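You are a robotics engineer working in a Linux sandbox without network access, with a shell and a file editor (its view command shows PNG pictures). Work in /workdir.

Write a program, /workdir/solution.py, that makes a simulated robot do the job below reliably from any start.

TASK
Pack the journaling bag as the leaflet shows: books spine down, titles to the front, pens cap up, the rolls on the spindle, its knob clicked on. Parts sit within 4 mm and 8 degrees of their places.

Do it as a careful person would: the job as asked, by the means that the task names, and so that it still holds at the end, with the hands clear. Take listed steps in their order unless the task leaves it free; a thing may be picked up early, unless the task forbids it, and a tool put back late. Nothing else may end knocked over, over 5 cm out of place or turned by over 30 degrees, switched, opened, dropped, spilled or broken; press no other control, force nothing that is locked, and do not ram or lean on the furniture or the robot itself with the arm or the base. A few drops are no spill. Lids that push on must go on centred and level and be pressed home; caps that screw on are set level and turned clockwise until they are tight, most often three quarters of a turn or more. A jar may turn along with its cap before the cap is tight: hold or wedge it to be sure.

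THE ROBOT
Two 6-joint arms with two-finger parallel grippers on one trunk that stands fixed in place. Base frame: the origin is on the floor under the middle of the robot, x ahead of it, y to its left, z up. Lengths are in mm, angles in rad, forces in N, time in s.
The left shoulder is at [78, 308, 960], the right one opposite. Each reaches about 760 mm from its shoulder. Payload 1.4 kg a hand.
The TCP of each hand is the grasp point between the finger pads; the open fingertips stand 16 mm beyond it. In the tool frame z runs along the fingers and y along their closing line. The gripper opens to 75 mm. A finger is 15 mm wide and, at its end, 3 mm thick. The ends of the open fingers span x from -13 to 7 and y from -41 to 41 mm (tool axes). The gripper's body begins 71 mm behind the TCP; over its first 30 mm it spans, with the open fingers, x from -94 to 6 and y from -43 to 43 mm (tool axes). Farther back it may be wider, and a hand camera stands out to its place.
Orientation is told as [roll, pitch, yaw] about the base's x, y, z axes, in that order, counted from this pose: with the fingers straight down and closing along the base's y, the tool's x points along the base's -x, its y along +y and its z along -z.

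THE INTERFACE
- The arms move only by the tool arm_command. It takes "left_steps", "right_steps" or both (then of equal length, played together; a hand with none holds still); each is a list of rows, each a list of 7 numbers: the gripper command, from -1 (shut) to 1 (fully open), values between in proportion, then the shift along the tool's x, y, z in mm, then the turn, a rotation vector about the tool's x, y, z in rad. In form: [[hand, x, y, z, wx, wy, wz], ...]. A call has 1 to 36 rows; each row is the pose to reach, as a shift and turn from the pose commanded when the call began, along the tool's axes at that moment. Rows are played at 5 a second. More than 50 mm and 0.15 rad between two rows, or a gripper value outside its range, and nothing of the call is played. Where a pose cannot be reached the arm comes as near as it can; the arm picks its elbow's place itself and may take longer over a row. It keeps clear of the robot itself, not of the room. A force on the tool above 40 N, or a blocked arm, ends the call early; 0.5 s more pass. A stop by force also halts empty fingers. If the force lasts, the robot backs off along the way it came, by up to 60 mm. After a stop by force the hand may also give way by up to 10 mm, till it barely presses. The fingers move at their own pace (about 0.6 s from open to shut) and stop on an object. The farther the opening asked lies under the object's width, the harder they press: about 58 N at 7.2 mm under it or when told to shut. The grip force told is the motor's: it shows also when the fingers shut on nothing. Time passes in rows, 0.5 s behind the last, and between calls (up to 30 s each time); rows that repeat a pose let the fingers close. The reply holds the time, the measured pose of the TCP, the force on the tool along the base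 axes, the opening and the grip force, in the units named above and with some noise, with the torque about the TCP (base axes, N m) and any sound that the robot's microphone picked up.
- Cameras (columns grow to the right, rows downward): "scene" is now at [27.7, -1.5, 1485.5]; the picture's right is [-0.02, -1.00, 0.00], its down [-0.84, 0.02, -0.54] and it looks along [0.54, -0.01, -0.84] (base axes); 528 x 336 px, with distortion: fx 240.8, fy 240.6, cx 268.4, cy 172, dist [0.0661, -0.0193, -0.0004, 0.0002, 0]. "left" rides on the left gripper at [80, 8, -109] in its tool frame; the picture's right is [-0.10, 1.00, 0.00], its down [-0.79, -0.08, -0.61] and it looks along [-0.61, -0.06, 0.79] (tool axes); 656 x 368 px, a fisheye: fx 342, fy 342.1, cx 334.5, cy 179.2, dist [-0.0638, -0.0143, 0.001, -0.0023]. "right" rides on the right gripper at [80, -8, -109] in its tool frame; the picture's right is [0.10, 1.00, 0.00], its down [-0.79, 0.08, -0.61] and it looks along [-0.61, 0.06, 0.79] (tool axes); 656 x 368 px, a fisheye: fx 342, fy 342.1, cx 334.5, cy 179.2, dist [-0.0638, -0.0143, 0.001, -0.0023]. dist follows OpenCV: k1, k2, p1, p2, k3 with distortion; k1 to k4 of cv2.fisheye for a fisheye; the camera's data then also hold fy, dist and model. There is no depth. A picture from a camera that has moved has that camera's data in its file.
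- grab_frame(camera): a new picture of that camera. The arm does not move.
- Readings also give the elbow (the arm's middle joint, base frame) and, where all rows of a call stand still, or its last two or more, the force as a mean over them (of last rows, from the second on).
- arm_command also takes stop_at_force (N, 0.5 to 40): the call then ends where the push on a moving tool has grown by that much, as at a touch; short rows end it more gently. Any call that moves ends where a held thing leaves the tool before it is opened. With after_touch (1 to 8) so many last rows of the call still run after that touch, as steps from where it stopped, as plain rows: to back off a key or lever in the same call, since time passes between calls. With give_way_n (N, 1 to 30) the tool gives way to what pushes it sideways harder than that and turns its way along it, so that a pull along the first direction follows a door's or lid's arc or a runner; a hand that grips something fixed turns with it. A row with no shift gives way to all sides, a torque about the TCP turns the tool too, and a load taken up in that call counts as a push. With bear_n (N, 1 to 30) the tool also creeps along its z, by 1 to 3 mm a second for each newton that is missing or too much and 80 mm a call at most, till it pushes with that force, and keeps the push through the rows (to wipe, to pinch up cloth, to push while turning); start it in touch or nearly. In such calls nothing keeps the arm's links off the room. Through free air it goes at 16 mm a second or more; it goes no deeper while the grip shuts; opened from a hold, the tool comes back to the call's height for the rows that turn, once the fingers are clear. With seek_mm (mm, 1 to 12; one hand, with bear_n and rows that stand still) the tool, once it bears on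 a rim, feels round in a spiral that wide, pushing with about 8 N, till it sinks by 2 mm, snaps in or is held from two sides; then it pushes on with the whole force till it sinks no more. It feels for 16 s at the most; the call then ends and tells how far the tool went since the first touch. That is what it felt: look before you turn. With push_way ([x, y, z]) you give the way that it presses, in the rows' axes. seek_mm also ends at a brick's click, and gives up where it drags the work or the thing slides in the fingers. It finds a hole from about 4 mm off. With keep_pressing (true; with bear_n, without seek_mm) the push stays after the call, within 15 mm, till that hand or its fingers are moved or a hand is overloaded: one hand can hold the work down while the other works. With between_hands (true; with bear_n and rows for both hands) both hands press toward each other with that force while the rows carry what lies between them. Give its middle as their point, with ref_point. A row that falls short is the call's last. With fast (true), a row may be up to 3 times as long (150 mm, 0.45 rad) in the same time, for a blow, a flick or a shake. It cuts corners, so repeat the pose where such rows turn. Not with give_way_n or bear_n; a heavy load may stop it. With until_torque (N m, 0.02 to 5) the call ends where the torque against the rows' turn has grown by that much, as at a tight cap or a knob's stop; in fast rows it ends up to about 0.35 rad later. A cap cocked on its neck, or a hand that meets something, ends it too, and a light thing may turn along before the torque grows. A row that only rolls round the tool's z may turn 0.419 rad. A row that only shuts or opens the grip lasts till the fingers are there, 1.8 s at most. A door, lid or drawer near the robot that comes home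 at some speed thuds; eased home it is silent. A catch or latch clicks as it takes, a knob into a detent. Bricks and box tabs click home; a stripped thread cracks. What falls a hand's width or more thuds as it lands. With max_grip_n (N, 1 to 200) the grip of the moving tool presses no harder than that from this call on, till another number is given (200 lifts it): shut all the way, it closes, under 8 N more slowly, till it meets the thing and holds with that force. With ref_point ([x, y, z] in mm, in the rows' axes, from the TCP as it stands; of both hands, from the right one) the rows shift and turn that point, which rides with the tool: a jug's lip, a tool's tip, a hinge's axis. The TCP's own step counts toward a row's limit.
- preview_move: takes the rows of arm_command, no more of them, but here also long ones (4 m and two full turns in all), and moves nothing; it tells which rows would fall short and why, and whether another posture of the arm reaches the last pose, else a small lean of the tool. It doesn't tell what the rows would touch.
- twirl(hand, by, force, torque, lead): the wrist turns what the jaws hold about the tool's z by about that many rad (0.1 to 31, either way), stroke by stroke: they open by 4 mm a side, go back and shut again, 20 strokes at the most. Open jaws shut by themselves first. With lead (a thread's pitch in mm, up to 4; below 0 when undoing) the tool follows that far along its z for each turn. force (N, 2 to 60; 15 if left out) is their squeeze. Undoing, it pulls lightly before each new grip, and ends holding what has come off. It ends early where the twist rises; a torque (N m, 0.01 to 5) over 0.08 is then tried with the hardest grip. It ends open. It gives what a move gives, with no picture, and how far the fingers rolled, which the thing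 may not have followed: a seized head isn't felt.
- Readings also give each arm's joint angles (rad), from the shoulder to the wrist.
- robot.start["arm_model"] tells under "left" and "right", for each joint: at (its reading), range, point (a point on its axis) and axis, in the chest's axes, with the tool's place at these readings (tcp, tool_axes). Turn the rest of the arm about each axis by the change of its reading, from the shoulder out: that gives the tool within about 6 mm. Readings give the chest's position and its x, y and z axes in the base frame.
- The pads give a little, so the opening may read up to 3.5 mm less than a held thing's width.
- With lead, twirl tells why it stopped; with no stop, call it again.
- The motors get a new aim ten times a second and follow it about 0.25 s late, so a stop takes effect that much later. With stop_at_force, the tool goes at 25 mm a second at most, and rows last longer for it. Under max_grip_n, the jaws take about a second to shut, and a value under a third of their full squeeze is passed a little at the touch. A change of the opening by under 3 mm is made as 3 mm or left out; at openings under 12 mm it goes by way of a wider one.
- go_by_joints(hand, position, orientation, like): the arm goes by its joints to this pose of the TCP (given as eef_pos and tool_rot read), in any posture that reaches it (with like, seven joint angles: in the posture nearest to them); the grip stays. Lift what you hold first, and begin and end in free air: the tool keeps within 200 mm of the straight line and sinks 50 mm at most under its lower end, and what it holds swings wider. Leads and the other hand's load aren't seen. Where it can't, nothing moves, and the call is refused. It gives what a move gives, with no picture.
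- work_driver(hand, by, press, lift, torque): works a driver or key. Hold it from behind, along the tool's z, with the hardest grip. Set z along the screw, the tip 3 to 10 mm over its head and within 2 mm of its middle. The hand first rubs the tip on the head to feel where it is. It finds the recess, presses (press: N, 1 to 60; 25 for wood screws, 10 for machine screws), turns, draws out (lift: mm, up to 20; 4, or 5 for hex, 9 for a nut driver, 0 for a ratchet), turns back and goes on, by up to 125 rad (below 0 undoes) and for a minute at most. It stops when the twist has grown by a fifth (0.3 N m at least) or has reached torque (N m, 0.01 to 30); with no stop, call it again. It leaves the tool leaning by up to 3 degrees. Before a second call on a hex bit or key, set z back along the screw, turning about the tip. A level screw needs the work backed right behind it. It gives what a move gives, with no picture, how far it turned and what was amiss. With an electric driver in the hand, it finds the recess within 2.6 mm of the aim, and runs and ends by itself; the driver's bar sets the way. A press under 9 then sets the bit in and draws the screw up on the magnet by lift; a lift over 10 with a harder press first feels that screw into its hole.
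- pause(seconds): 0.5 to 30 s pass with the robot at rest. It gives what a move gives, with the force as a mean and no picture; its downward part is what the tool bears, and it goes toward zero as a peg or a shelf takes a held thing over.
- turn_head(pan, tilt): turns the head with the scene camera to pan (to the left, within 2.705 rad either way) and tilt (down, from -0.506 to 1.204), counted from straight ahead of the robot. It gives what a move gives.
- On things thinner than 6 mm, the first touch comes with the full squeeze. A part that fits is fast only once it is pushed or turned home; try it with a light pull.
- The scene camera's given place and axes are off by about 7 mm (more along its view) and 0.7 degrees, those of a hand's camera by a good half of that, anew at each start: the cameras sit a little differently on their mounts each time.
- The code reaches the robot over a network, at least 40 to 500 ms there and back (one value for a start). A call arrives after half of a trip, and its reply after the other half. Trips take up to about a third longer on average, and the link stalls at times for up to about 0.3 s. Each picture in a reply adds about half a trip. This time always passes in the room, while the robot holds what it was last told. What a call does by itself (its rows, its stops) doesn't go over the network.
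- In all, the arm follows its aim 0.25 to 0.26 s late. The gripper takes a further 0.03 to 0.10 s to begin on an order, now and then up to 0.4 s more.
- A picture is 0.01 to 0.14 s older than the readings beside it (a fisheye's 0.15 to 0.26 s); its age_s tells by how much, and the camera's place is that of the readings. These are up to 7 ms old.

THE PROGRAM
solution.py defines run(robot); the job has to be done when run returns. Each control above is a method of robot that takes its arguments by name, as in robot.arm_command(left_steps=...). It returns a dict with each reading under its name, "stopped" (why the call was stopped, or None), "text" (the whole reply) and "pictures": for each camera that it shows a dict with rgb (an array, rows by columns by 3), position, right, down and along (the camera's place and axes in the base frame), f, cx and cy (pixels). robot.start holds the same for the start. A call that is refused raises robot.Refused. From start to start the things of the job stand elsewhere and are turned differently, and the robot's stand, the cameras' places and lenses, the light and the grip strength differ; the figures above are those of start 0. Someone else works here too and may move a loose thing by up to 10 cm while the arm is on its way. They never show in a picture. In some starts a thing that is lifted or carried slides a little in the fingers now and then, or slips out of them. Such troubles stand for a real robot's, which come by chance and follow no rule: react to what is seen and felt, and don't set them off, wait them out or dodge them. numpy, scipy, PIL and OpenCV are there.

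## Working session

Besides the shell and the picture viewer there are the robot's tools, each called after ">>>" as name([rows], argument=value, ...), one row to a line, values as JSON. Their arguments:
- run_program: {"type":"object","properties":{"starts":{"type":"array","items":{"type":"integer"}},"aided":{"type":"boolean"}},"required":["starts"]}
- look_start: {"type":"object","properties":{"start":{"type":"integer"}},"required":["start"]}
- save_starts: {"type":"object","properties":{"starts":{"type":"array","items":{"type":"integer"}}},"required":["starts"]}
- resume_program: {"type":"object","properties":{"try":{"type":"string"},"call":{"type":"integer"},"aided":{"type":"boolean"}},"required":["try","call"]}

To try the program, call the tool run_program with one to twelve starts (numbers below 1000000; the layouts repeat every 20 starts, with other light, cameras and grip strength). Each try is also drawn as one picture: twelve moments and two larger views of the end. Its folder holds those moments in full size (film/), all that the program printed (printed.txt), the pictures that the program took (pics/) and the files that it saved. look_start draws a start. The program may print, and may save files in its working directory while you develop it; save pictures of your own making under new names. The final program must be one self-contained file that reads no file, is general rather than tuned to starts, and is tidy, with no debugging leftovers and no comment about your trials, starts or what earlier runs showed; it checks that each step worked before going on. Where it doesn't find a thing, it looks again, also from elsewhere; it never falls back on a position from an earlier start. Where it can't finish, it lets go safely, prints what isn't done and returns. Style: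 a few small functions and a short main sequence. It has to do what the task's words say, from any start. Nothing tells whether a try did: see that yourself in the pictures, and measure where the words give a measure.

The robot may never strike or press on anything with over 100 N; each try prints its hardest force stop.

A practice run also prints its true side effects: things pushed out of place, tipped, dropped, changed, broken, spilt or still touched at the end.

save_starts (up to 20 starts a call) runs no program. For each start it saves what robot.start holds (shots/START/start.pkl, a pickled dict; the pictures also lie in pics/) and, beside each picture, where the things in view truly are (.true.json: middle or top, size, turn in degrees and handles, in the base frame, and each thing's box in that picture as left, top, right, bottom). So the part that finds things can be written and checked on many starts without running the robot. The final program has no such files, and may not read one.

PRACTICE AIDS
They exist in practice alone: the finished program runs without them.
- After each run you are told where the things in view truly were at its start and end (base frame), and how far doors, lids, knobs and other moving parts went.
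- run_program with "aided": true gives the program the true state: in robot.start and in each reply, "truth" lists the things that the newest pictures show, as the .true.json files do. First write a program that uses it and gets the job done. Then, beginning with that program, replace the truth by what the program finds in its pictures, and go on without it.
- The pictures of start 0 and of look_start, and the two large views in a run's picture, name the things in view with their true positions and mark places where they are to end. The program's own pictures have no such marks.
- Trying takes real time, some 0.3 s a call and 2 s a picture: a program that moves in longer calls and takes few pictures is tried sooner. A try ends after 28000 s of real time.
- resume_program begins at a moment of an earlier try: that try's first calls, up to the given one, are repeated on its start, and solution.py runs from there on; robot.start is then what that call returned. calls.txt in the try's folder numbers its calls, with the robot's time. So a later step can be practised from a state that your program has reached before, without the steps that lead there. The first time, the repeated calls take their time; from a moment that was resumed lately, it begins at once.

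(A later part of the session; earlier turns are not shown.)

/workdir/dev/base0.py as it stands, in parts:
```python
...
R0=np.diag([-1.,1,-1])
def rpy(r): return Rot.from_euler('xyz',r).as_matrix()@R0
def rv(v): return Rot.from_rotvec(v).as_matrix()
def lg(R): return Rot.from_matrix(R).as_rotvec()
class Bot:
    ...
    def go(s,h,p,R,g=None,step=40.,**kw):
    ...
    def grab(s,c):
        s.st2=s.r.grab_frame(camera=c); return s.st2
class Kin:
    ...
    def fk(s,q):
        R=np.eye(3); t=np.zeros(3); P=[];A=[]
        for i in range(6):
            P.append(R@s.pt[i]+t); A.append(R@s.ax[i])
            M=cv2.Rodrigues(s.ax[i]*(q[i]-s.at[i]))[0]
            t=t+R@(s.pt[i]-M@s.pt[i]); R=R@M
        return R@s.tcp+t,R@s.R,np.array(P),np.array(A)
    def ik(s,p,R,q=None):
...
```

View /workdir/v/a.png

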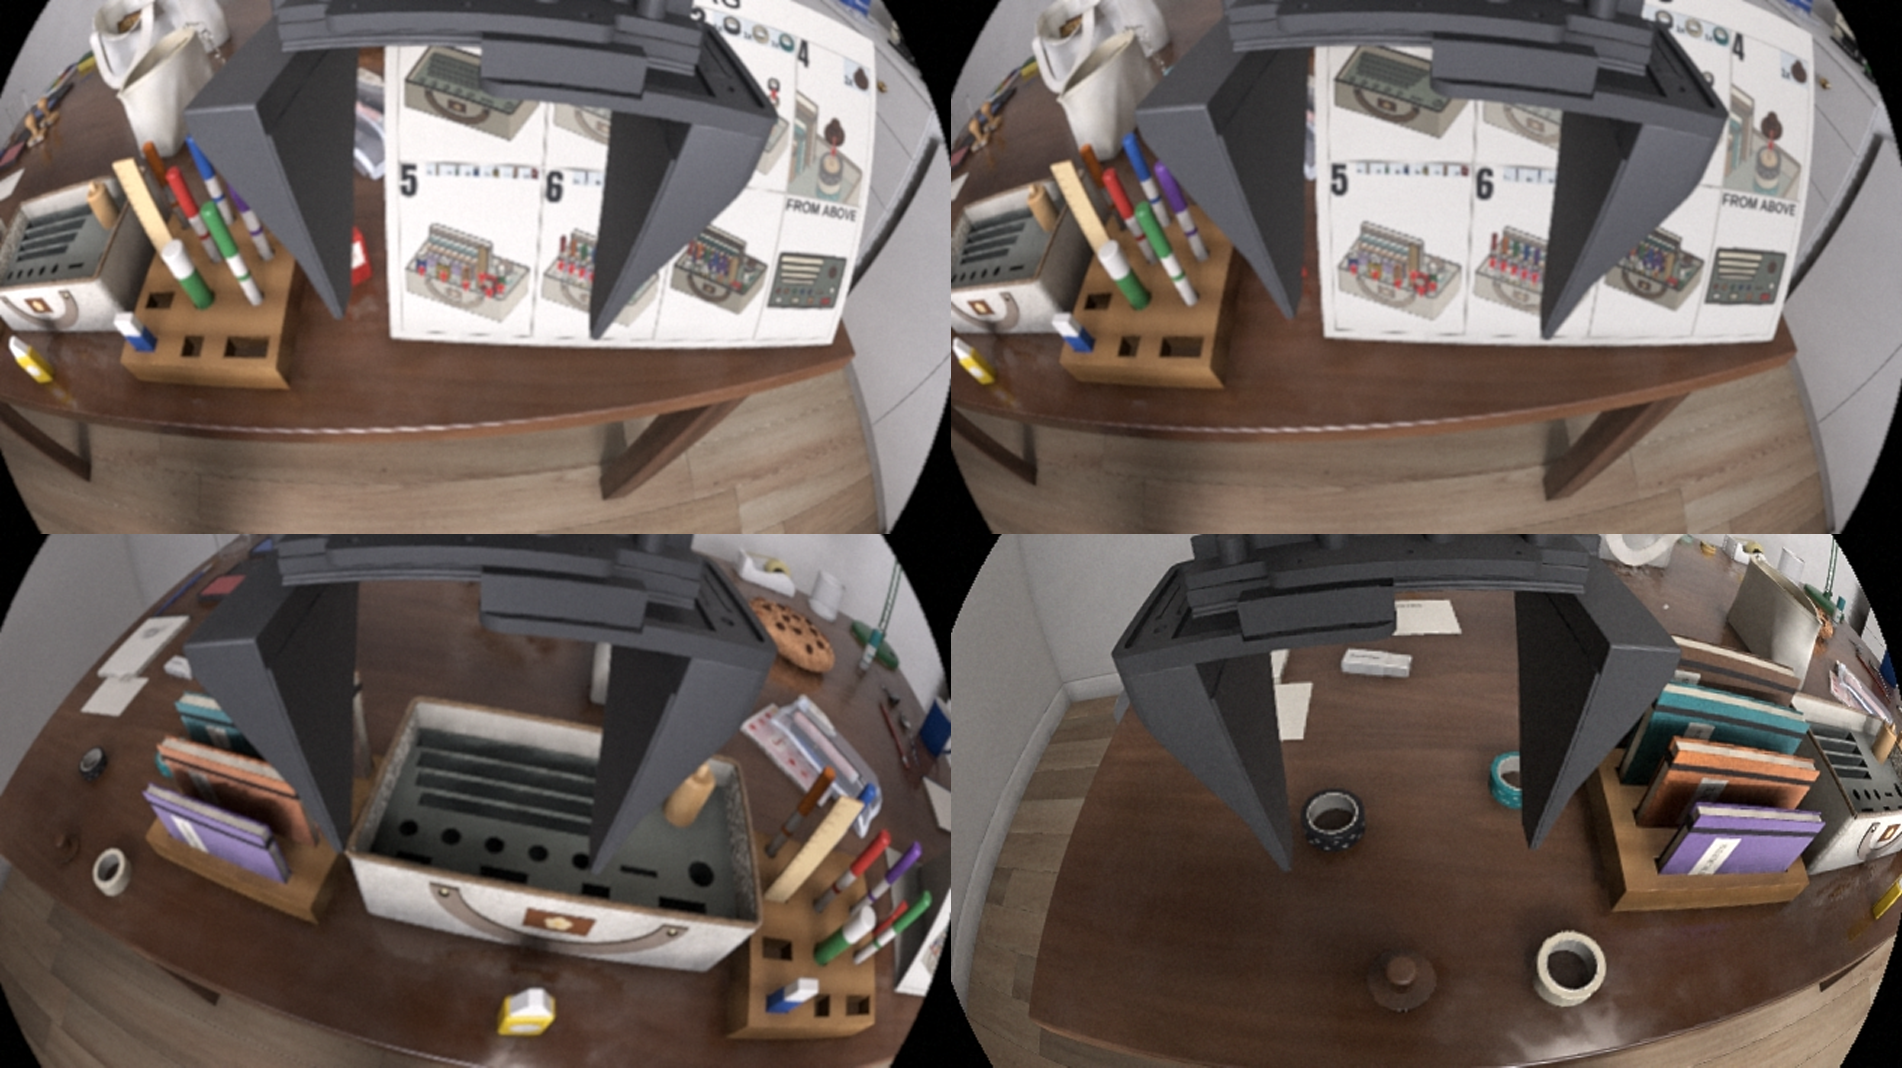

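```bash
cd /workdir; cat >> dev/base0.py <<'EOF'
def cam_R(p): return np.array([p['right'],p['down'],p['along']],float).T
def rays(p,uv):
    uv=np.asarray(uv,float).reshape(-1,1,2)
    K=np.array([[p['f'],0,p['cx']],[0,p['fy'],p['cy']],[0,0,1.]]); D=np.array(p['dist'],float)
    n=cv2.fisheye.undistortPoints(uv,K,D) if p['model']=='fisheye' else cv2.undistortPoints(uv,K,D)
    n=n.reshape(-1,2); r=np.c_[n,np.ones(len(n))]
    return r/np.linalg.norm(r,axis=1)[:,None]
def on_plane(p,uv,z):
    r=rays(p,uv)@cam_R(p).T; o=np.array(p['position'])
    return o+r*((z-o[2])/r[:,2])[:,None]
def look_pose(h,eye,target,up=(0,0,1)):
    sg=1 if h=='left' else -1
    C=np.array([[-0.10*sg,1,0],[-0.79,-0.08*sg,-0.61],[-0.61,-0.06*sg,0.79]]).T
    u,_,v=np.linalg.svd(C); C=u@v
    a=np.array(target,float)-eye; a/=np.linalg.norm(a)
    d=np.array(up,float)-a*(a@up); d/=np.linalg.norm(d)
    R=np.array([np.cross(d,a),d,a]).T@C.T
    return np.array(eye)-R@np.array([80,8*sg,-109]),R
EOF
cd dev; cat > t.py <<'EOF'
from base0 import *
import json
p=json.load(open('../runs/003_start0/pics/006_right.json'))
uv=np.array([[392,338],[832,343]])/1.45; uv=np.array([655,367])-uv
print(on_plane(p,uv,752))
d=pickle.load(open('../shots/0/start.pkl','rb'))
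K=Kin(d['arm_model']['right'],np.array([0,0,960.]))
EOF
python3 t.py; python3 -c "
import cv2
im=cv2.imread('/workdir/runs/003_start0/film/11_20s.png');print(im.shape)"
```

```text
[[  444.67729793  -565.27675311   752.        ]
 [  362.16101329 -1002.28478359   752.        ]]
(400, 640, 3)
```

```bash
cd /workdir/dev; cat > t.py <<'EOF'
from base0 import *
d=pickle.load(open('../shots/0/start.pkl','rb'))
K=Kin(d['arm_model']['right'],np.array([0,0,960.]))
A=np.array([445,-565,752.]); U=np.array([-.186,-.983,0]); H=np.array([.983,-.186,0]); V=H*.68+np.array([0,0,.73]); N=np.cross(U,V)
print(N)
for u,v in [(60,90),(170,90),(280,90),(390,90),(390,230),(280,230),(170,230),(60,230)]:
    t=A+U*u+V*v
    e=t+N*165
    p,R=look_pose('right',e,t+V*25,up=V)
    q,er,m=K.ik(p,R); print(p.round(),q.round(2),round(er,1),m.min().round(2),((p+R[:,2]*16-A)@N).round())
EOF
python3 t.py
```

```text
[-0.71759    0.13578    0.6806018]
[ 484. -633.  851.] [-0.68  1.16  0.54  1.16  1.42 -0.38] 0.0 0.37 16.0
[ 463. -741.  851.] [-0.85  1.35  0.2   1.32  1.38 -0.53] 57.9 0.17 16.0
[ 443. -850.  851.] [-0.98  1.4   0.16  1.34  1.35 -0.66] 127.9 0.12 16.0
[ 422. -958.  851.] [-1.08  1.43  0.13  1.35  1.33 -0.77] 208.0 0.09 16.0
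[ 516. -975.  953.] [-0.99  1.38  0.01  1.51  1.36 -0.7 ] 291.1 -0.02 16.0
[ 536. -867.  953.] [-0.88  1.35  0.02  1.51  1.38 -0.58] 218.1 -0.02 16.0
[ 557. -759.  953.] [-0.76  1.32  0.02  1.52  1.4  -0.45] 155.7 -0.01 16.0
[ 577. -651.  953.] [-0.61  1.28  0.03  1.52  1.44 -0.3 ] 106.5 -0.0 16.0
```

```bash
cd /workdir/dev; cat > t.py <<'EOF'
from base0 import *
d=pickle.load(open('../shots/0/start.pkl','rb'))
K=Kin(d['arm_model']['right'],np.array([0,0,960.]))
A=np.array([445,-565,752.]); U=np.array([-.186,-.983,0]); H=np.array([.983,-.186,0]); V=H*.68+np.array([0,0,.73]); N=np.cross(U,V)
rng=np.random.default_rng(0)
S=[]
for i in range(60000):
    q=rng.uniform([-1.3,0.2,0.1,-0.5,1.0,-1],[-0.3,1.5,1.8,1.5,2.2,1])
    p,R,_,_=K.fk(q)
    cl=min((p+R@np.array(x)-A)@N for x in [[0,41,16],[0,-41,16],[-94,43,-71],[-94,-43,-71],[80,0,-100]])
    if cl>35 and p[2]>830: S.append((p,R,q))
out=[]
for u,v in [(60,90),(170,90),(280,90),(390,90),(390,230),(280,230),(170,230),(60,230)]:
    t=A+U*u+V*v; best=None
    for p,R,q in S:
        e=p+R@np.array([80,-8,-109]); r=R.T@(t-e); D=np.linalg.norm(r); r/=D
        if np.degrees(np.arccos(r@np.array([-0.4,0.05,0.915])))>8: continue
        c=D/np.sqrt(abs((R@r)@N))
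        if best is None or c<best[0]: best=(c,p,R,q)
    print(best[0].round(),best[1].round(),best[3].round(2)); out.append((best[1].round().tolist(),Rot.from_matrix(best[2]@R0).as_euler('xyz').round(3).tolist()))
open('poses.txt','w').write(repr(out))
EOF
python3 t.py; cd ..; cat dev/base0.py > solution.py; cat >> solution.py <<EOF
def run(robot):
    b=Bot(robot)
    for p,r in $(cat dev/poses.txt):
        b.go('right',p,rpy(r)); b.grab('right')
    b.go('right',[400,-450,1020],rpy([0,-0.2,0]))
    for p,r in [([480,-145,960],[0,-0.1,0]),([560,-145,930],[0,-0.35,0]),([560,-200,900],[0,-0.3,0]),([530,-110,900],[0,-0.2,0]),([500,-145,880],[0,0,0]),([480,-145,940],[0,-0.1,0]),([480,-380,960],[0,-0.1,0])]:
        b.go('right',p,rpy(r)); b.grab('right')
EOF
```

```text
191.0 [ 473. -624.  879.] [-0.72  1.04  0.67  1.16  1.27 -0.45]
195.0 [ 431. -741.  863.] [-1.    1.07  0.77  0.82  1.01 -0.36]
202.0 [ 417. -812.  869.] [-1.05  0.84  1.43 -0.15  1.09 -0.62]
240.0 [ 408. -884.  883.] [-0.97  1.2   0.59  0.5   1.65 -0.85]
270.0 [ 472. -886.  961.] [-0.89  1.1   0.7   0.18  1.64 -0.93]
220.0 [ 486. -847.  966.] [-0.97  1.05  0.69  0.36  1.14 -0.79]
182.0 [ 532. -767.  963.] [-0.91  1.16  0.41  0.63  1.1   0.33]
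191.0 [ 559. -637.  973.] [-0.5   1.11  0.28  1.14  1.7  -0.9 ]
```

>>> run_program(starts=[0])

```text
start 0: the program ran to its end; ended at 43 s after 31 calls; force stops 0; side effects: none; picture: runs/004_start0/film.png
truly, at the start (base frame, mm): journaling bag middle [530.0, -145.0, 805.0], turned -90.0 degrees; ticket album middle [462.0, 110.0, 796.0], turned -95.0 degrees; pocket diary middle [499.0, 106.0, 802.0], turned -95.0 degrees; sketchbook middle [537.0, 103.0, 808.0], turned -95.0 degrees; travel journal middle [575.0, 100.0, 816.0], turned -95.0 degrees; felt pen middle [509.0, -382.0, 823.0], turned -92.0 degrees; felt pen middle [557.0, -331.0, 823.0], turned -92.0 degrees; felt pen middle [462.0, -432.0, 823.0], turned -92.0 degrees; felt pen middle [555.0, -383.0, 823.0], turned -92.0 degrees; felt pen middle [508.0, -434.0, 823.0], turned -92.0 degrees; short ruler middle [515.0, -330.0, 831.0], turned -92.0 degrees; paste stick middle [463.0, -380.0, 810.0], turned -92.0 degrees; sleeved eraser middle [419.0, -327.0, 798.0], turned -92.0 degrees; correction roller middle [397.0, -137.0, 786.0], turned 100.0 degrees; peg stamp middle [615.0, -437.0, 780.0], turned 148.0 degrees; small ink pad middle [502.0, -504.0, 777.0], turned 123.0 degrees
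truly, at the end (base frame, mm): journaling bag middle [530.0, -145.0, 805.0], turned -90.0 degrees; ticket album middle [462.0, 110.0, 796.0], turned -95.0 degrees; pocket diary middle [499.0, 106.0, 802.0], turned -95.0 degrees; sketchbook middle [537.0, 103.0, 808.0], turned -95.0 degrees; travel journal middle [575.0, 100.0, 816.0], turned -95.0 degrees; felt pen middle [509.0, -382.0, 823.0], turned -92.0 degrees; felt pen middle [557.0, -331.0, 823.0], turned -92.0 degrees; felt pen middle [462.0, -432.0, 823.0], turned -92.0 degrees; felt pen middle [555.0, -383.0, 823.0], turned -92.0 degrees; felt pen middle [508.0, -434.0, 823.0], turned -92.0 degrees; short ruler middle [515.0, -330.0, 831.0], turned -92.0 degrees; paste stick middle [463.0, -380.0, 810.0], turned -92.0 degrees; sleeved eraser middle [419.0, -327.0, 798.0], turned -92.0 degrees; correction roller middle [397.0, -137.0, 786.0], turned 100.0 degrees; peg stamp middle [615.0, -437.0, 780.0], turned 148.0 degrees; small ink pad middle [502.0, -504.0, 777.0], turned 123.0 degrees
right go [ 473. -624.  879.] err [-1.9 -3.3  5.6] [-1.2 -0.3 -0.1] None F [-2.4, 2.8, -0.3] []
right go [ 431. -741.  863.] err [ 0.5 -1.8  9. ] [-1.2 -0.1  0.2] None F [0.8, 0.4, 0.4] []
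right go [ 417. -812.  869.] err [ 3.5  3.5 -3.3] [ 0.9 -0.2  0.5] None F [0.9, -2.3, -0.5] []
right go [ 408. -884.  883.] err [-0.8 -0.7  6.8] [-0.5 -0.9 -0.2] None F [-3.6, 4.1, 0.3] []
right go [ 472. -886.  961.] err [ -6.7  -1.  -23. ] [ 2.2  1.5 -0.8] None F [-2.4, 2.2, -0.4] []
right go [ 486. -847.  966.] err [ 0.9  1.9 -9.5] [0.5 0.9 0.1] None F [0.8, -0.3, 0.1] []
right go [ 532. -767.  963.] err [-5.3 -9.6  4.6] [-1.5 -0.5 -1. ] None F [-1.6, 0.3, 0.3] []
right go [ 559. -637.  973.] err [ -26.2 -116.1   -2.9] [ 46.2 -45.  -44. ] None F [0.1, 0.3, -0.3] []
right go [ 400. -450. 1020.] err [  71.9 -102.5   71.5] [ 45.5 -43.7 -44.4] None F [0.4, -2.2, 0.8] []
right go [ 480. -145.  960.] err [  59.7 -365.4  233.8] [ 44.8 -47.2 -45.3] None F [-0.9, 0.4, -1.3] []
right go [ 560. -145.  930.] err [ -16.7 -368.8  267.7] [ 49.2 -35.7 -39.7] None F [-1.6, -0.3, 0.8] []
right go [ 560. -200.  900.] err [  -3.8 -326.8  225.2] [ 49.3 -35.  -41. ] None F [2.6, -2.5, 1.0] []
right go [ 530. -110.  900.] err [  23.3 -379.2  279.1] [ 48.2 -39.1 -40.8] None F [-2.6, 1.6, -2.0] []
right go [ 500. -145.  880.] err [  44.3 -333.6  254.3] [ 47.1 -40.6 -42.3] None F [-1.5, 0.3, -0.6] []
right go [ 480. -145.  940.] err [   8.2 -338.3  225.2] [ 47.5 -40.8 -41.6] None F [0.4, -0.8, 1.8] []
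right go [ 480. -380.  960.] err [ -74.8 -221.9   12.7] [ 46.8 -39.9 -42.1] None F [-0.7, 3.4, 0.1] []
```

```bash
cd /workdir; cat > dev/mont.py <<'EOF'
import sys,glob,cv2,numpy as np
# mont.py out cols scale files...  (hand pictures are turned upright)
out,cols,sc=sys.argv[1],int(sys.argv[2]),float(sys.argv[3])
ims=[]
for f in sys.argv[4:]:
    im=cv2.imread(f)
    if f.endswith(('left.png','right.png')): im=im[::-1,::-1]
    im=cv2.resize(im,None,fx=sc,fy=sc,interpolation=cv2.INTER_CUBIC if sc>1 else cv2.INTER_AREA)
    cv2.putText(im,f.split('/')[-1][:-4],(4,16),0,0.55,(0,255,255),1)
    ims.append(im)
H=max(i.shape[0] for i in ims);W=max(i.shape[1] for i in ims)
ims=[cv2.copyMakeBorder(i,0,H-i.shape[0],0,W-i.shape[1],0) for i in ims]
while len(ims)%cols: ims.append(ims[0]*0)
cv2.imwrite(out,np.vstack([np.hstack(ims[i:i+cols]) for i in range(0,len(ims),cols)]))
EOF
ls runs/004_start0/pics/*.png | tr '\n' ' '; python3 dev/mont.py v/a.png 2 1.5 $(ls runs/004_start0/pics/*right.png | sed -n '2,8p')
```

```text
runs/004_start0/pics/000_left.png runs/004_start0/pics/000_right.png runs/004_start0/pics/000_scene.png runs/004_start0/pics/002_right.png runs/004_start0/pics/005_right.png runs/004_start0/pics/007_right.png runs/004_start0/pics/010_right.png runs/004_start0/pics/012_right.png runs/004_start0/pics/015_right.png runs/004_start0/pics/017_right.png runs/004_start0/pics/020_right.png runs/004_start0/pics/024_right.png runs/004_start0/pics/026_right.png runs/004_start0/pics/028_right.png runs/004_start0/pics/031_right.png runs/004_start0/pics/033_right.png runs/004_start0/pics/035_right.png runs/004_start0/pics/038_right.png 
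```

View /workdir/v/a.png

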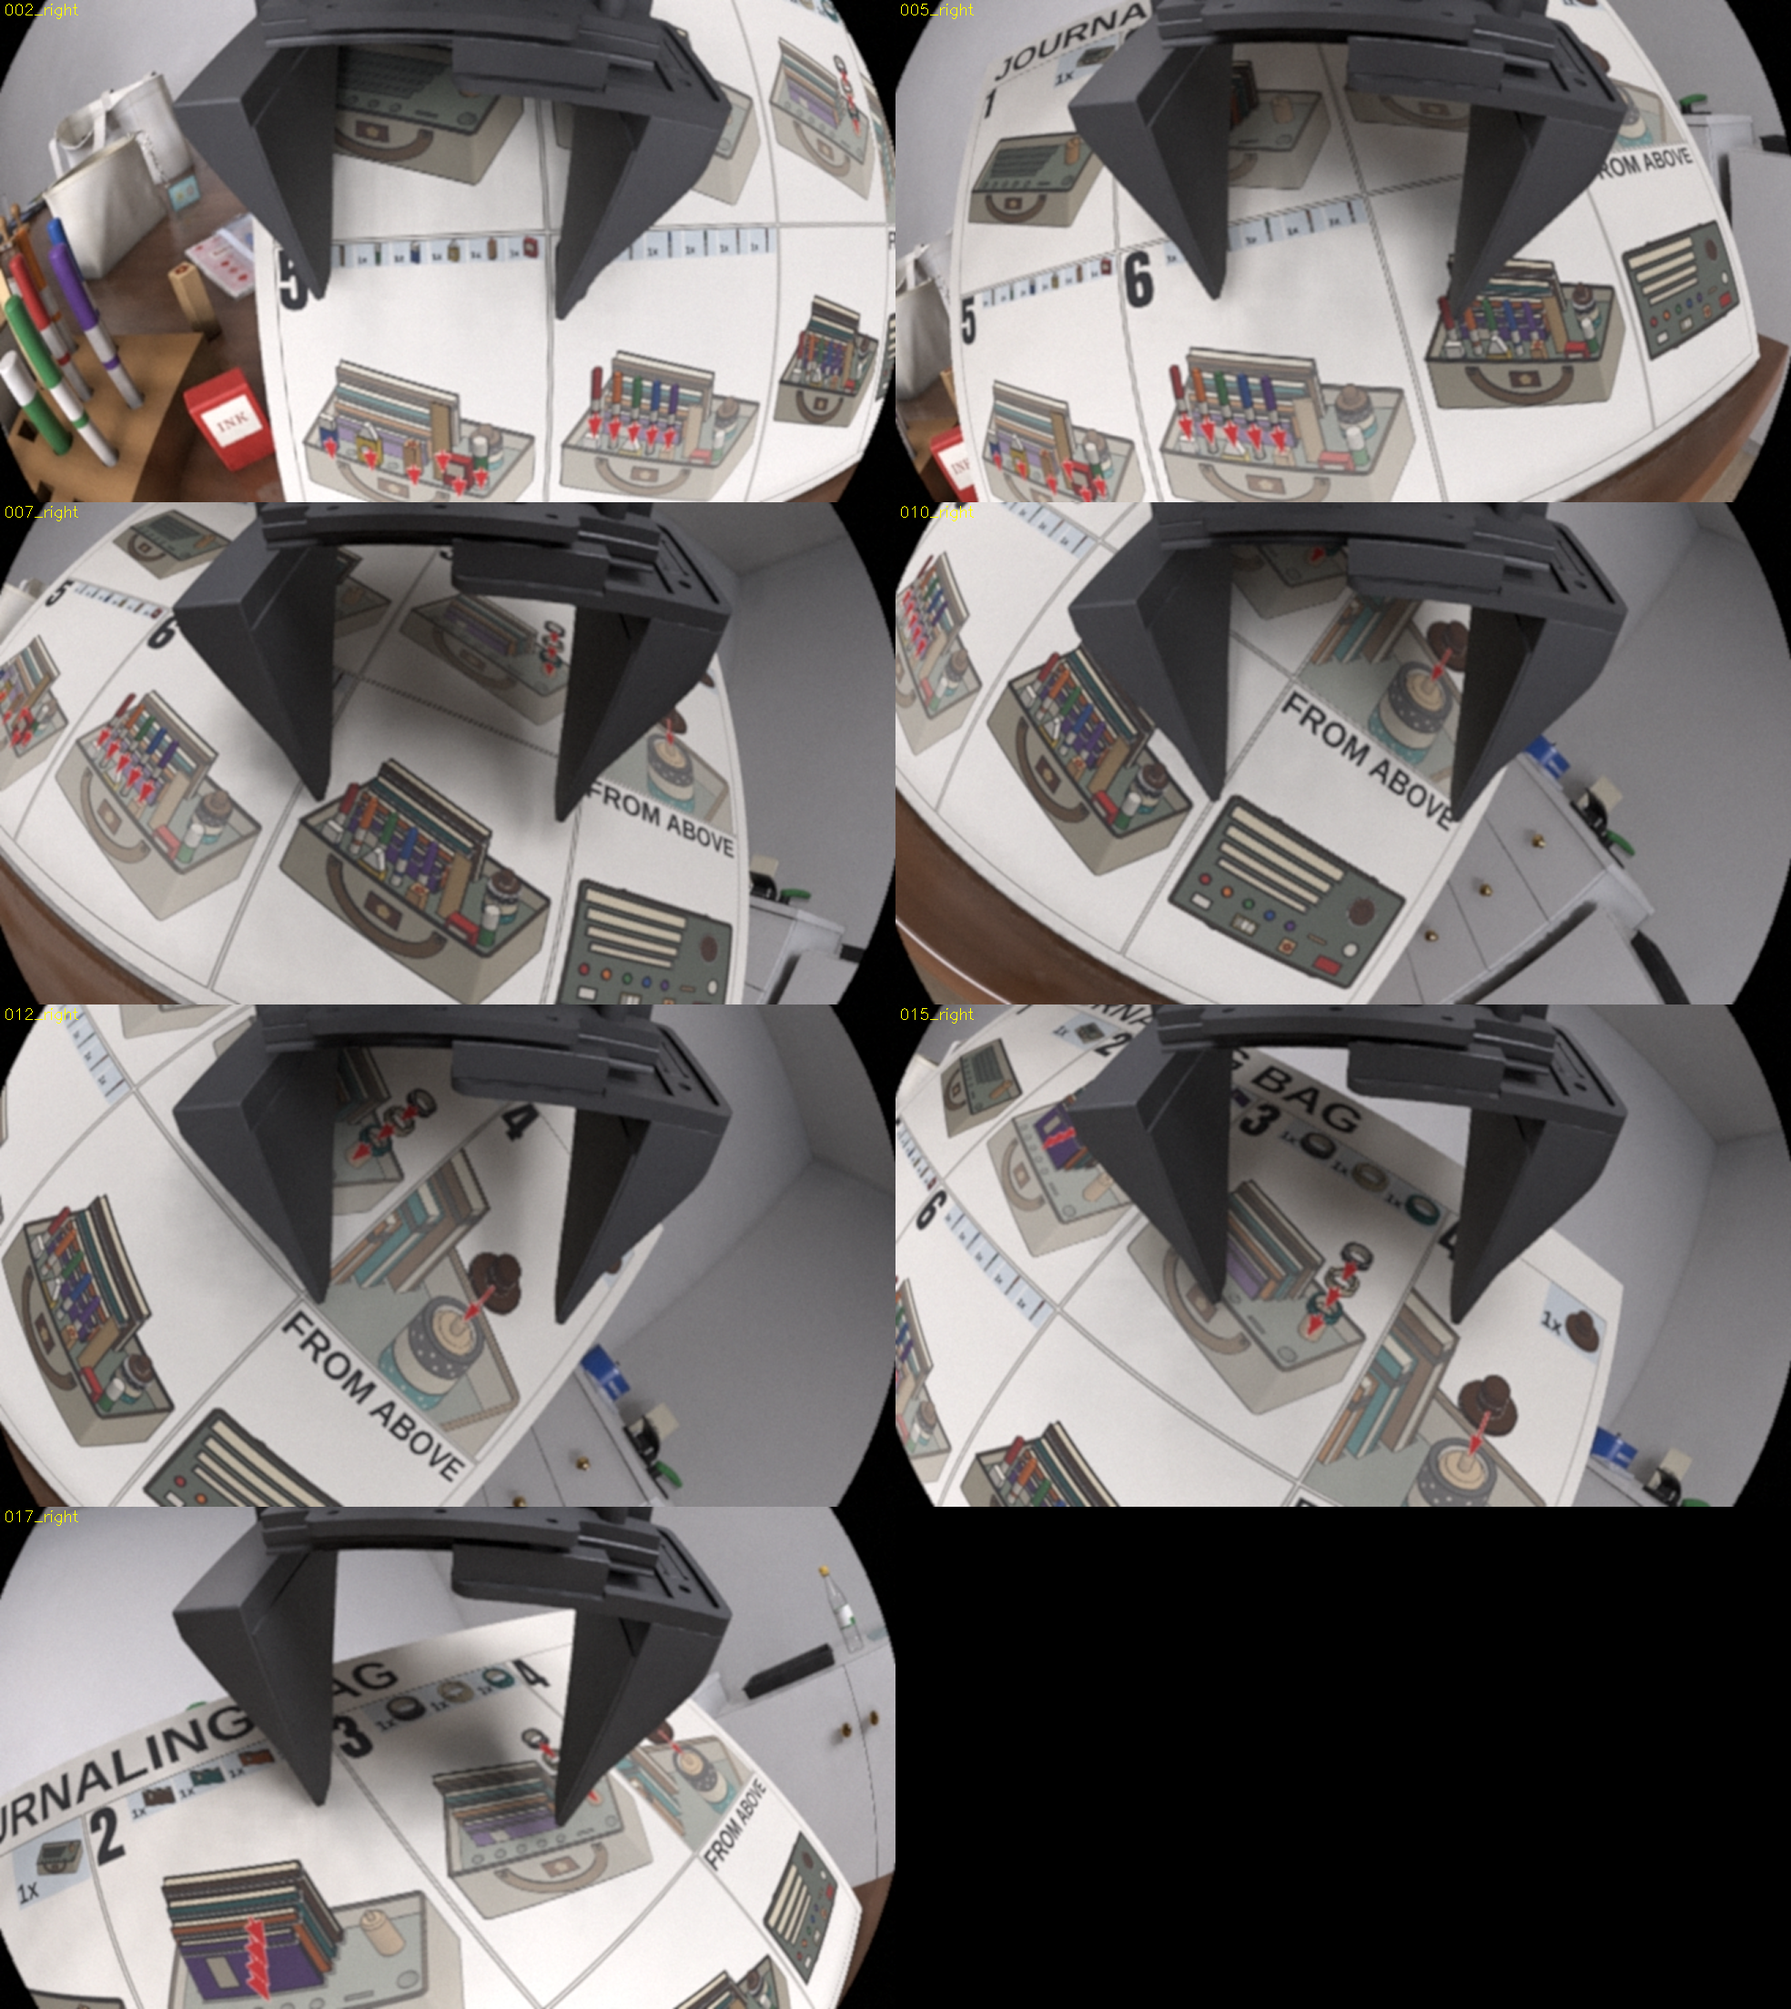

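```bash
cd /workdir
python3 -c "
import cv2,numpy as np
a=cv2.imread('runs/004_start0/pics/002_right.png')[::-1,::-1][165:368,200:420]
b=cv2.imread('runs/004_start0/pics/007_right.png')[::-1,::-1][165:368,195:415]
c=cv2.imread('runs/004_start0/pics/010_right.png')[::-1,::-1][165:368,180:400]
d=cv2.imread('runs/004_start0/pics/005_right.png')[::-1,::-1][165:368,180:400]
f=lambda i:cv2.resize(i,None,fx=3.3,fy=3.3,interpolation=cv2.INTER_CUBIC)
cv2.imwrite('v/a.png',np.vstack([np.hstack([f(a),f(b)]),np.hstack([f(c),f(d)])]))"
cat >> dev/base0.py <<'EOF'
J6=[0,1,3,4,5,6]
class Bot2(Bot):
    def __init__(s,robot):
        super().__init__(robot)
        s.K={h:Kin(robot.start['arm_model'][h],np.array(robot.start['chest position'])) for h in s.g}
        s.log=[]; s.model=robot.start['arm_model']
    def q(s,h): return np.array(s.st[h+'_joint angles'])[J6]
    def reach(s,h,p,yaw,lean=0.,margin=0.06):
        p=np.array(p,float); d=p[:2]-[60,300 if h=='left' else -300]; d/=np.linalg.norm(d)
        while lean<1.2:
            R=rv(np.array([d[1],-d[0],0])*lean)@rpy([0,0,yaw])
            q,e,m=s.K[h].ik(p,R,[0,.5,1.4,1.1,1.57,0])
            if e<1 and m.min()>margin and q[2]>0.35: return p,R
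            lean+=0.03
        raise ValueError(p)
    def goj(s,h,p,R,g=None):
        if g is not None: s.g[h]=g
        K=s.K[h]; p0,Q=s.cmd[h]
        q0,_,_=K.ik(p0,Q,s.q(h)); q1,e,m=K.ik(p,R,q0)
        if e>1 or m.min()<0: print('UNREACH',p,m.round(2)); return
        n=int(max(2,np.ceil(np.linalg.norm(p-p0)/35),np.ceil(np.abs(q1-q0).max()/0.1),np.ceil(np.linalg.norm(lg(Q.T@R))/0.1)))
        rows=[]
        for i in range(n):
            a,M,_,_=K.fk(q0+(q1-q0)*(i+1)/n); rows.append([s.g[h],*(Q.T@(a-p0)),*lg(Q.T@M)])
        rows+=[rows[-1]]*2
        s.st=s.r.arm_command(**{h+'_steps':[[float(x) for x in r] for r in rows]})
        s.cmd[h]=(p,R); s.qc=q1
        if s.st['stopped'] or 'reach' in s.st['text']: print(s.st['text'])
    def shot(s,h,tag=''):
        s.st=s.r.pause(seconds=0.5)
        pic=s.r.grab_frame(camera=h)['pictures'][h]
        s.log.append(dict(h=h,tag=tag,pic=pic,st={k:v for k,v in s.st.items() if k not in('pictures',)},cmd=s.cmd.get(h)))
    def save(s):
        pickle.dump(dict(log=s.log,model=s.model),open('log.pkl','wb'))
EOF
cat dev/base0.py > solution.py; cat >> solution.py <<'EOF'
def run(robot):
    b=Bot2(robot)
    T={t['name']:t for t in robot.start['truth']}
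    c=np.array(T['journaling bag']['centre']); c[2]=0
    def look(h,d,yaw,lean=0.,tag='',g=None):
        b.goj(h,*b.reach(h,c+d,yaw,lean),g); b.shot(h,tag)
    b.goj('left',*b.reach('left',[250,450,980],0))
    for d,yaw,lean in [([0,0,1000],0,0),([50,0,960],0,0),([90,0,930],0,0),([90,60,900],0,0),([90,-60,900],0,0),([40,50,870],0,0),([0,30,860],0,0),([20,-70,900],0,0),
        ([0,0,900],1.2,0),([0,80,900],1.5,0),([0,-40,930],1.5,0),([0,0,930],-1.,0),([-50,0,900],0,0),([-100,0,880],0,0),([-60,0,960],0,0.5),([0,-200,980],0,0),([-70,-240,950],0,0),([-70,-240,950],1.2,0),([-70,-200,950],-1.,0)]:
        look('right',d,yaw,lean,'bag')
    b.goj('right',*b.reach('right',[250,-450,980],0))
    for d,yaw,lean in [([0,250,980],0,0),([0,0,1000],0,0),([50,0,960],0,0),([90,0,930],0,0),([90,60,900],0,0),([40,50,870],0,0),([0,30,860],0,0),
        ([0,0,900],-1.2,0),([0,-70,900],-1.5,0),([0,40,930],-1.5,0),([0,100,940],-1.5,0),([0,250,940],-1.5,0),([0,250,940],1.2,0),([0,250,940],0,0),([-100,250,900],0,0)]:
        look('left',d,yaw,lean,'bag')
    b.save()
EOF
```

```text
(no output)
```

View /workdir/v/a.png

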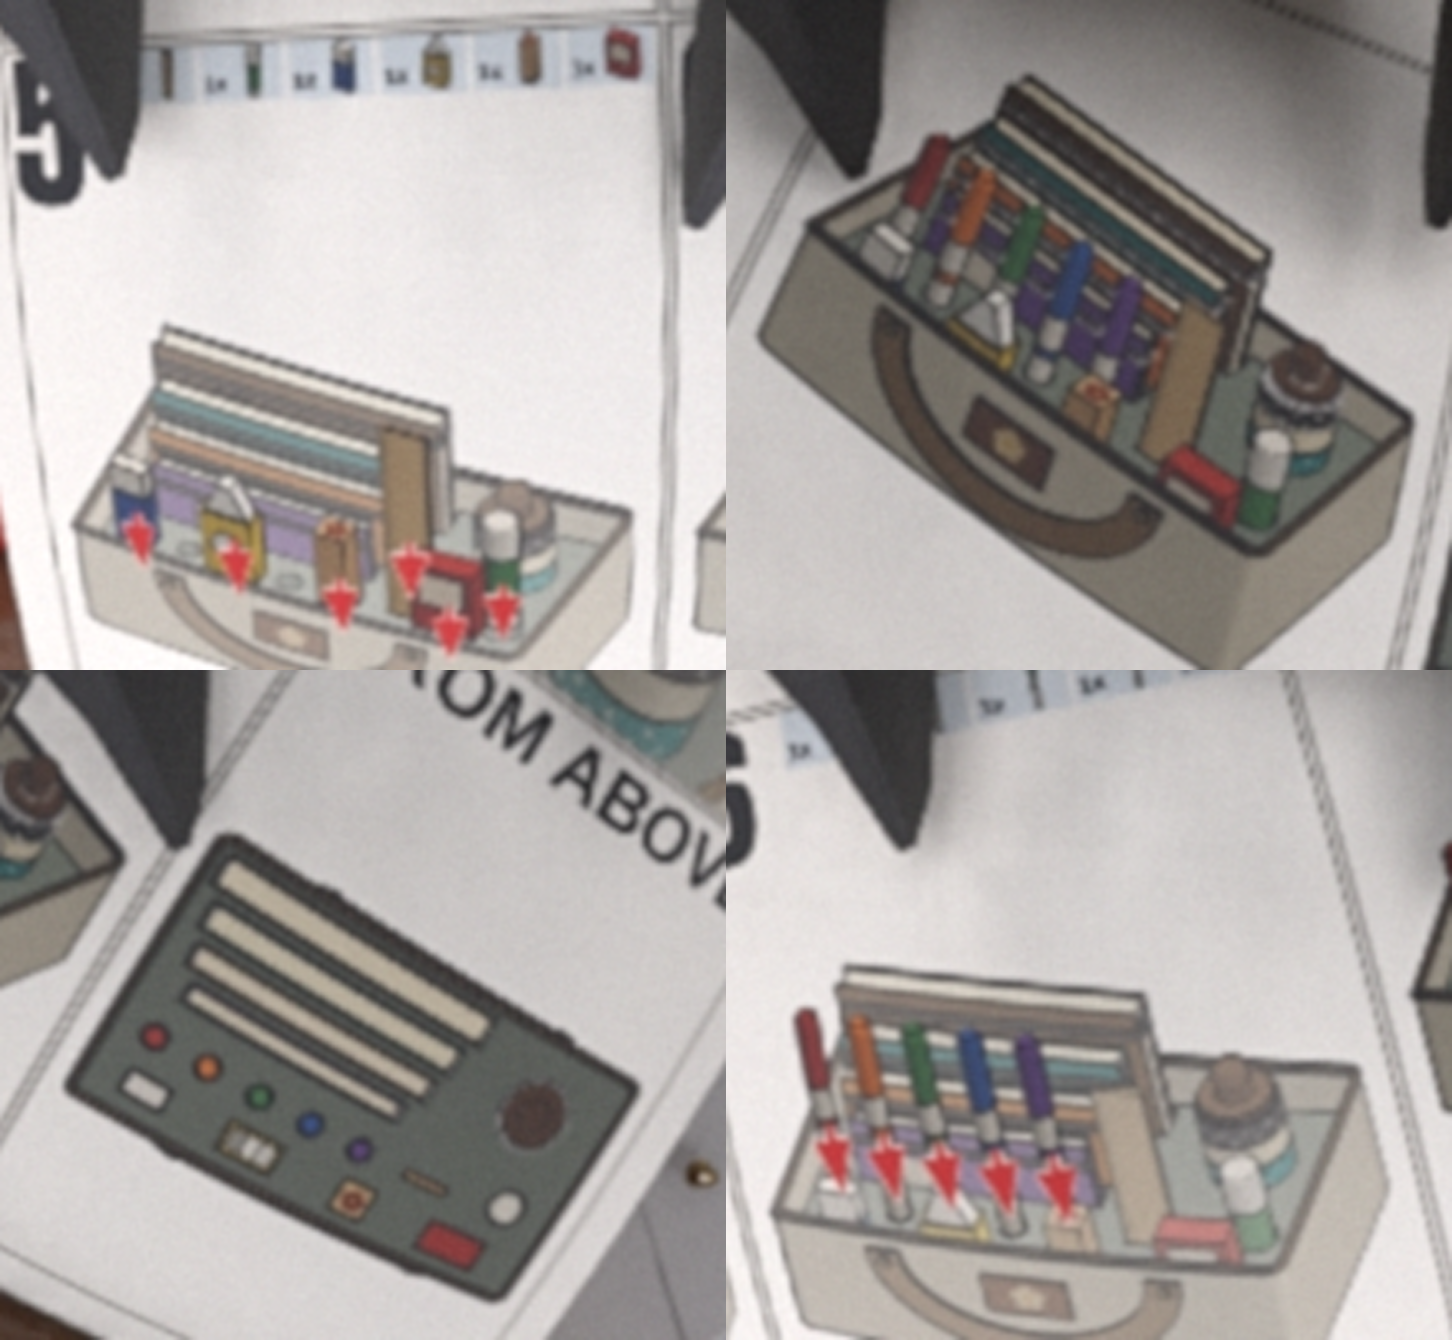

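>>> run_program(starts=[5], aided=true)

```text
start 5: the program ran to its end; ended at 131 s after 104 calls; force stops 0; side effects: none; picture: runs/005_start5/film.png
truly, at the start (base frame, mm): journaling bag middle [384.0, -46.0, 805.0], turned -90.0 degrees; ticket album middle [270.0, 216.0, 796.0], turned -85.0 degrees; pocket diary middle [308.0, 220.0, 802.0], turned -85.0 degrees; sketchbook middle [346.0, 224.0, 808.0], turned -85.0 degrees; travel journal middle [383.0, 227.0, 816.0], turned -85.0 degrees; felt pen middle [373.0, -295.0, 823.0], turned -90.0 degrees; felt pen middle [419.0, -243.0, 823.0], turned -90.0 degrees; felt pen middle [327.0, -347.0, 823.0], turned -90.0 degrees; felt pen middle [419.0, -295.0, 823.0], turned -90.0 degrees; felt pen middle [373.0, -347.0, 823.0], turned -90.0 degrees; short ruler middle [376.0, -243.0, 831.0], turned -90.0 degrees; paste stick middle [327.0, -295.0, 810.0], turned -90.0 degrees; sleeved eraser middle [281.0, -243.0, 798.0], turned -90.0 degrees; correction roller middle [279.0, -183.0, 786.0], turned -117.0 degrees; peg stamp middle [256.0, -391.0, 780.0], turned -157.0 degrees; small ink pad middle [505.0, -248.0, 777.0], turned 136.0 degrees
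truly, at the end (base frame, mm): journaling bag middle [384.0, -46.0, 805.0], turned -90.0 degrees; ticket album middle [270.0, 216.0, 796.0], turned -85.0 degrees; pocket diary middle [308.0, 220.0, 802.0], turned -85.0 degrees; sketchbook middle [346.0, 224.0, 808.0], turned -85.0 degrees; travel journal middle [383.0, 227.0, 816.0], turned -85.0 degrees; felt pen middle [373.0, -295.0, 823.0], turned -90.0 degrees; felt pen middle [419.0, -243.0, 823.0], turned -90.0 degrees; felt pen middle [327.0, -347.0, 823.0], turned -90.0 degrees; felt pen middle [419.0, -295.0, 823.0], turned -90.0 degrees; felt pen middle [373.0, -347.0, 823.0], turned -90.0 degrees; short ruler middle [376.0, -243.0, 831.0], turned -90.0 degrees; paste stick middle [327.0, -295.0, 810.0], turned -90.0 degrees; sleeved eraser middle [281.0, -243.0, 798.0], turned -90.0 degrees; correction roller middle [279.0, -183.0, 786.0], turned -117.0 degrees; peg stamp middle [256.0, -391.0, 780.0], turned -157.0 degrees; small ink pad middle [505.0, -248.0, 777.0], turned 136.0 degrees
```

```bash
cd /workdir; ls runs/005_start5; cat runs/005_start5/printed.txt | head; cat > dev/lm.py <<'EOF'
import sys,pickle,cv2,numpy as np
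# lm.py run cols scale idx... : montage from log.pkl
L=pickle.load(open(sys.argv[1]+'/log.pkl','rb'))['log']; cols,sc=int(sys.argv[2]),float(sys.argv[3])
ims=[]
for i in map(int,sys.argv[4:]):
    im=L[i]['pic']['rgb'][::-1,::-1,::-1]
    im=cv2.resize(im,None,fx=sc,fy=sc,interpolation=cv2.INTER_CUBIC if sc>1 else cv2.INTER_AREA)
    cv2.putText(im,str(i),(4,16),0,0.55,(0,255,255),1); ims.append(im)
while len(ims)%cols: ims.append(ims[0]*0)
cv2.imwrite('/workdir/v/a.png',np.vstack([np.hstack(ims[i:i+cols]) for i in range(0,len(ims),cols)]))
EOF
python3 dev/lm.py runs/005_start5 3 1 0 2 4 5 6 7 8 10 16 17 22 25 26 30 31
```

```text
calls.txt
film
film.png
log.pkl
pics
printed.txt
solution.py
```

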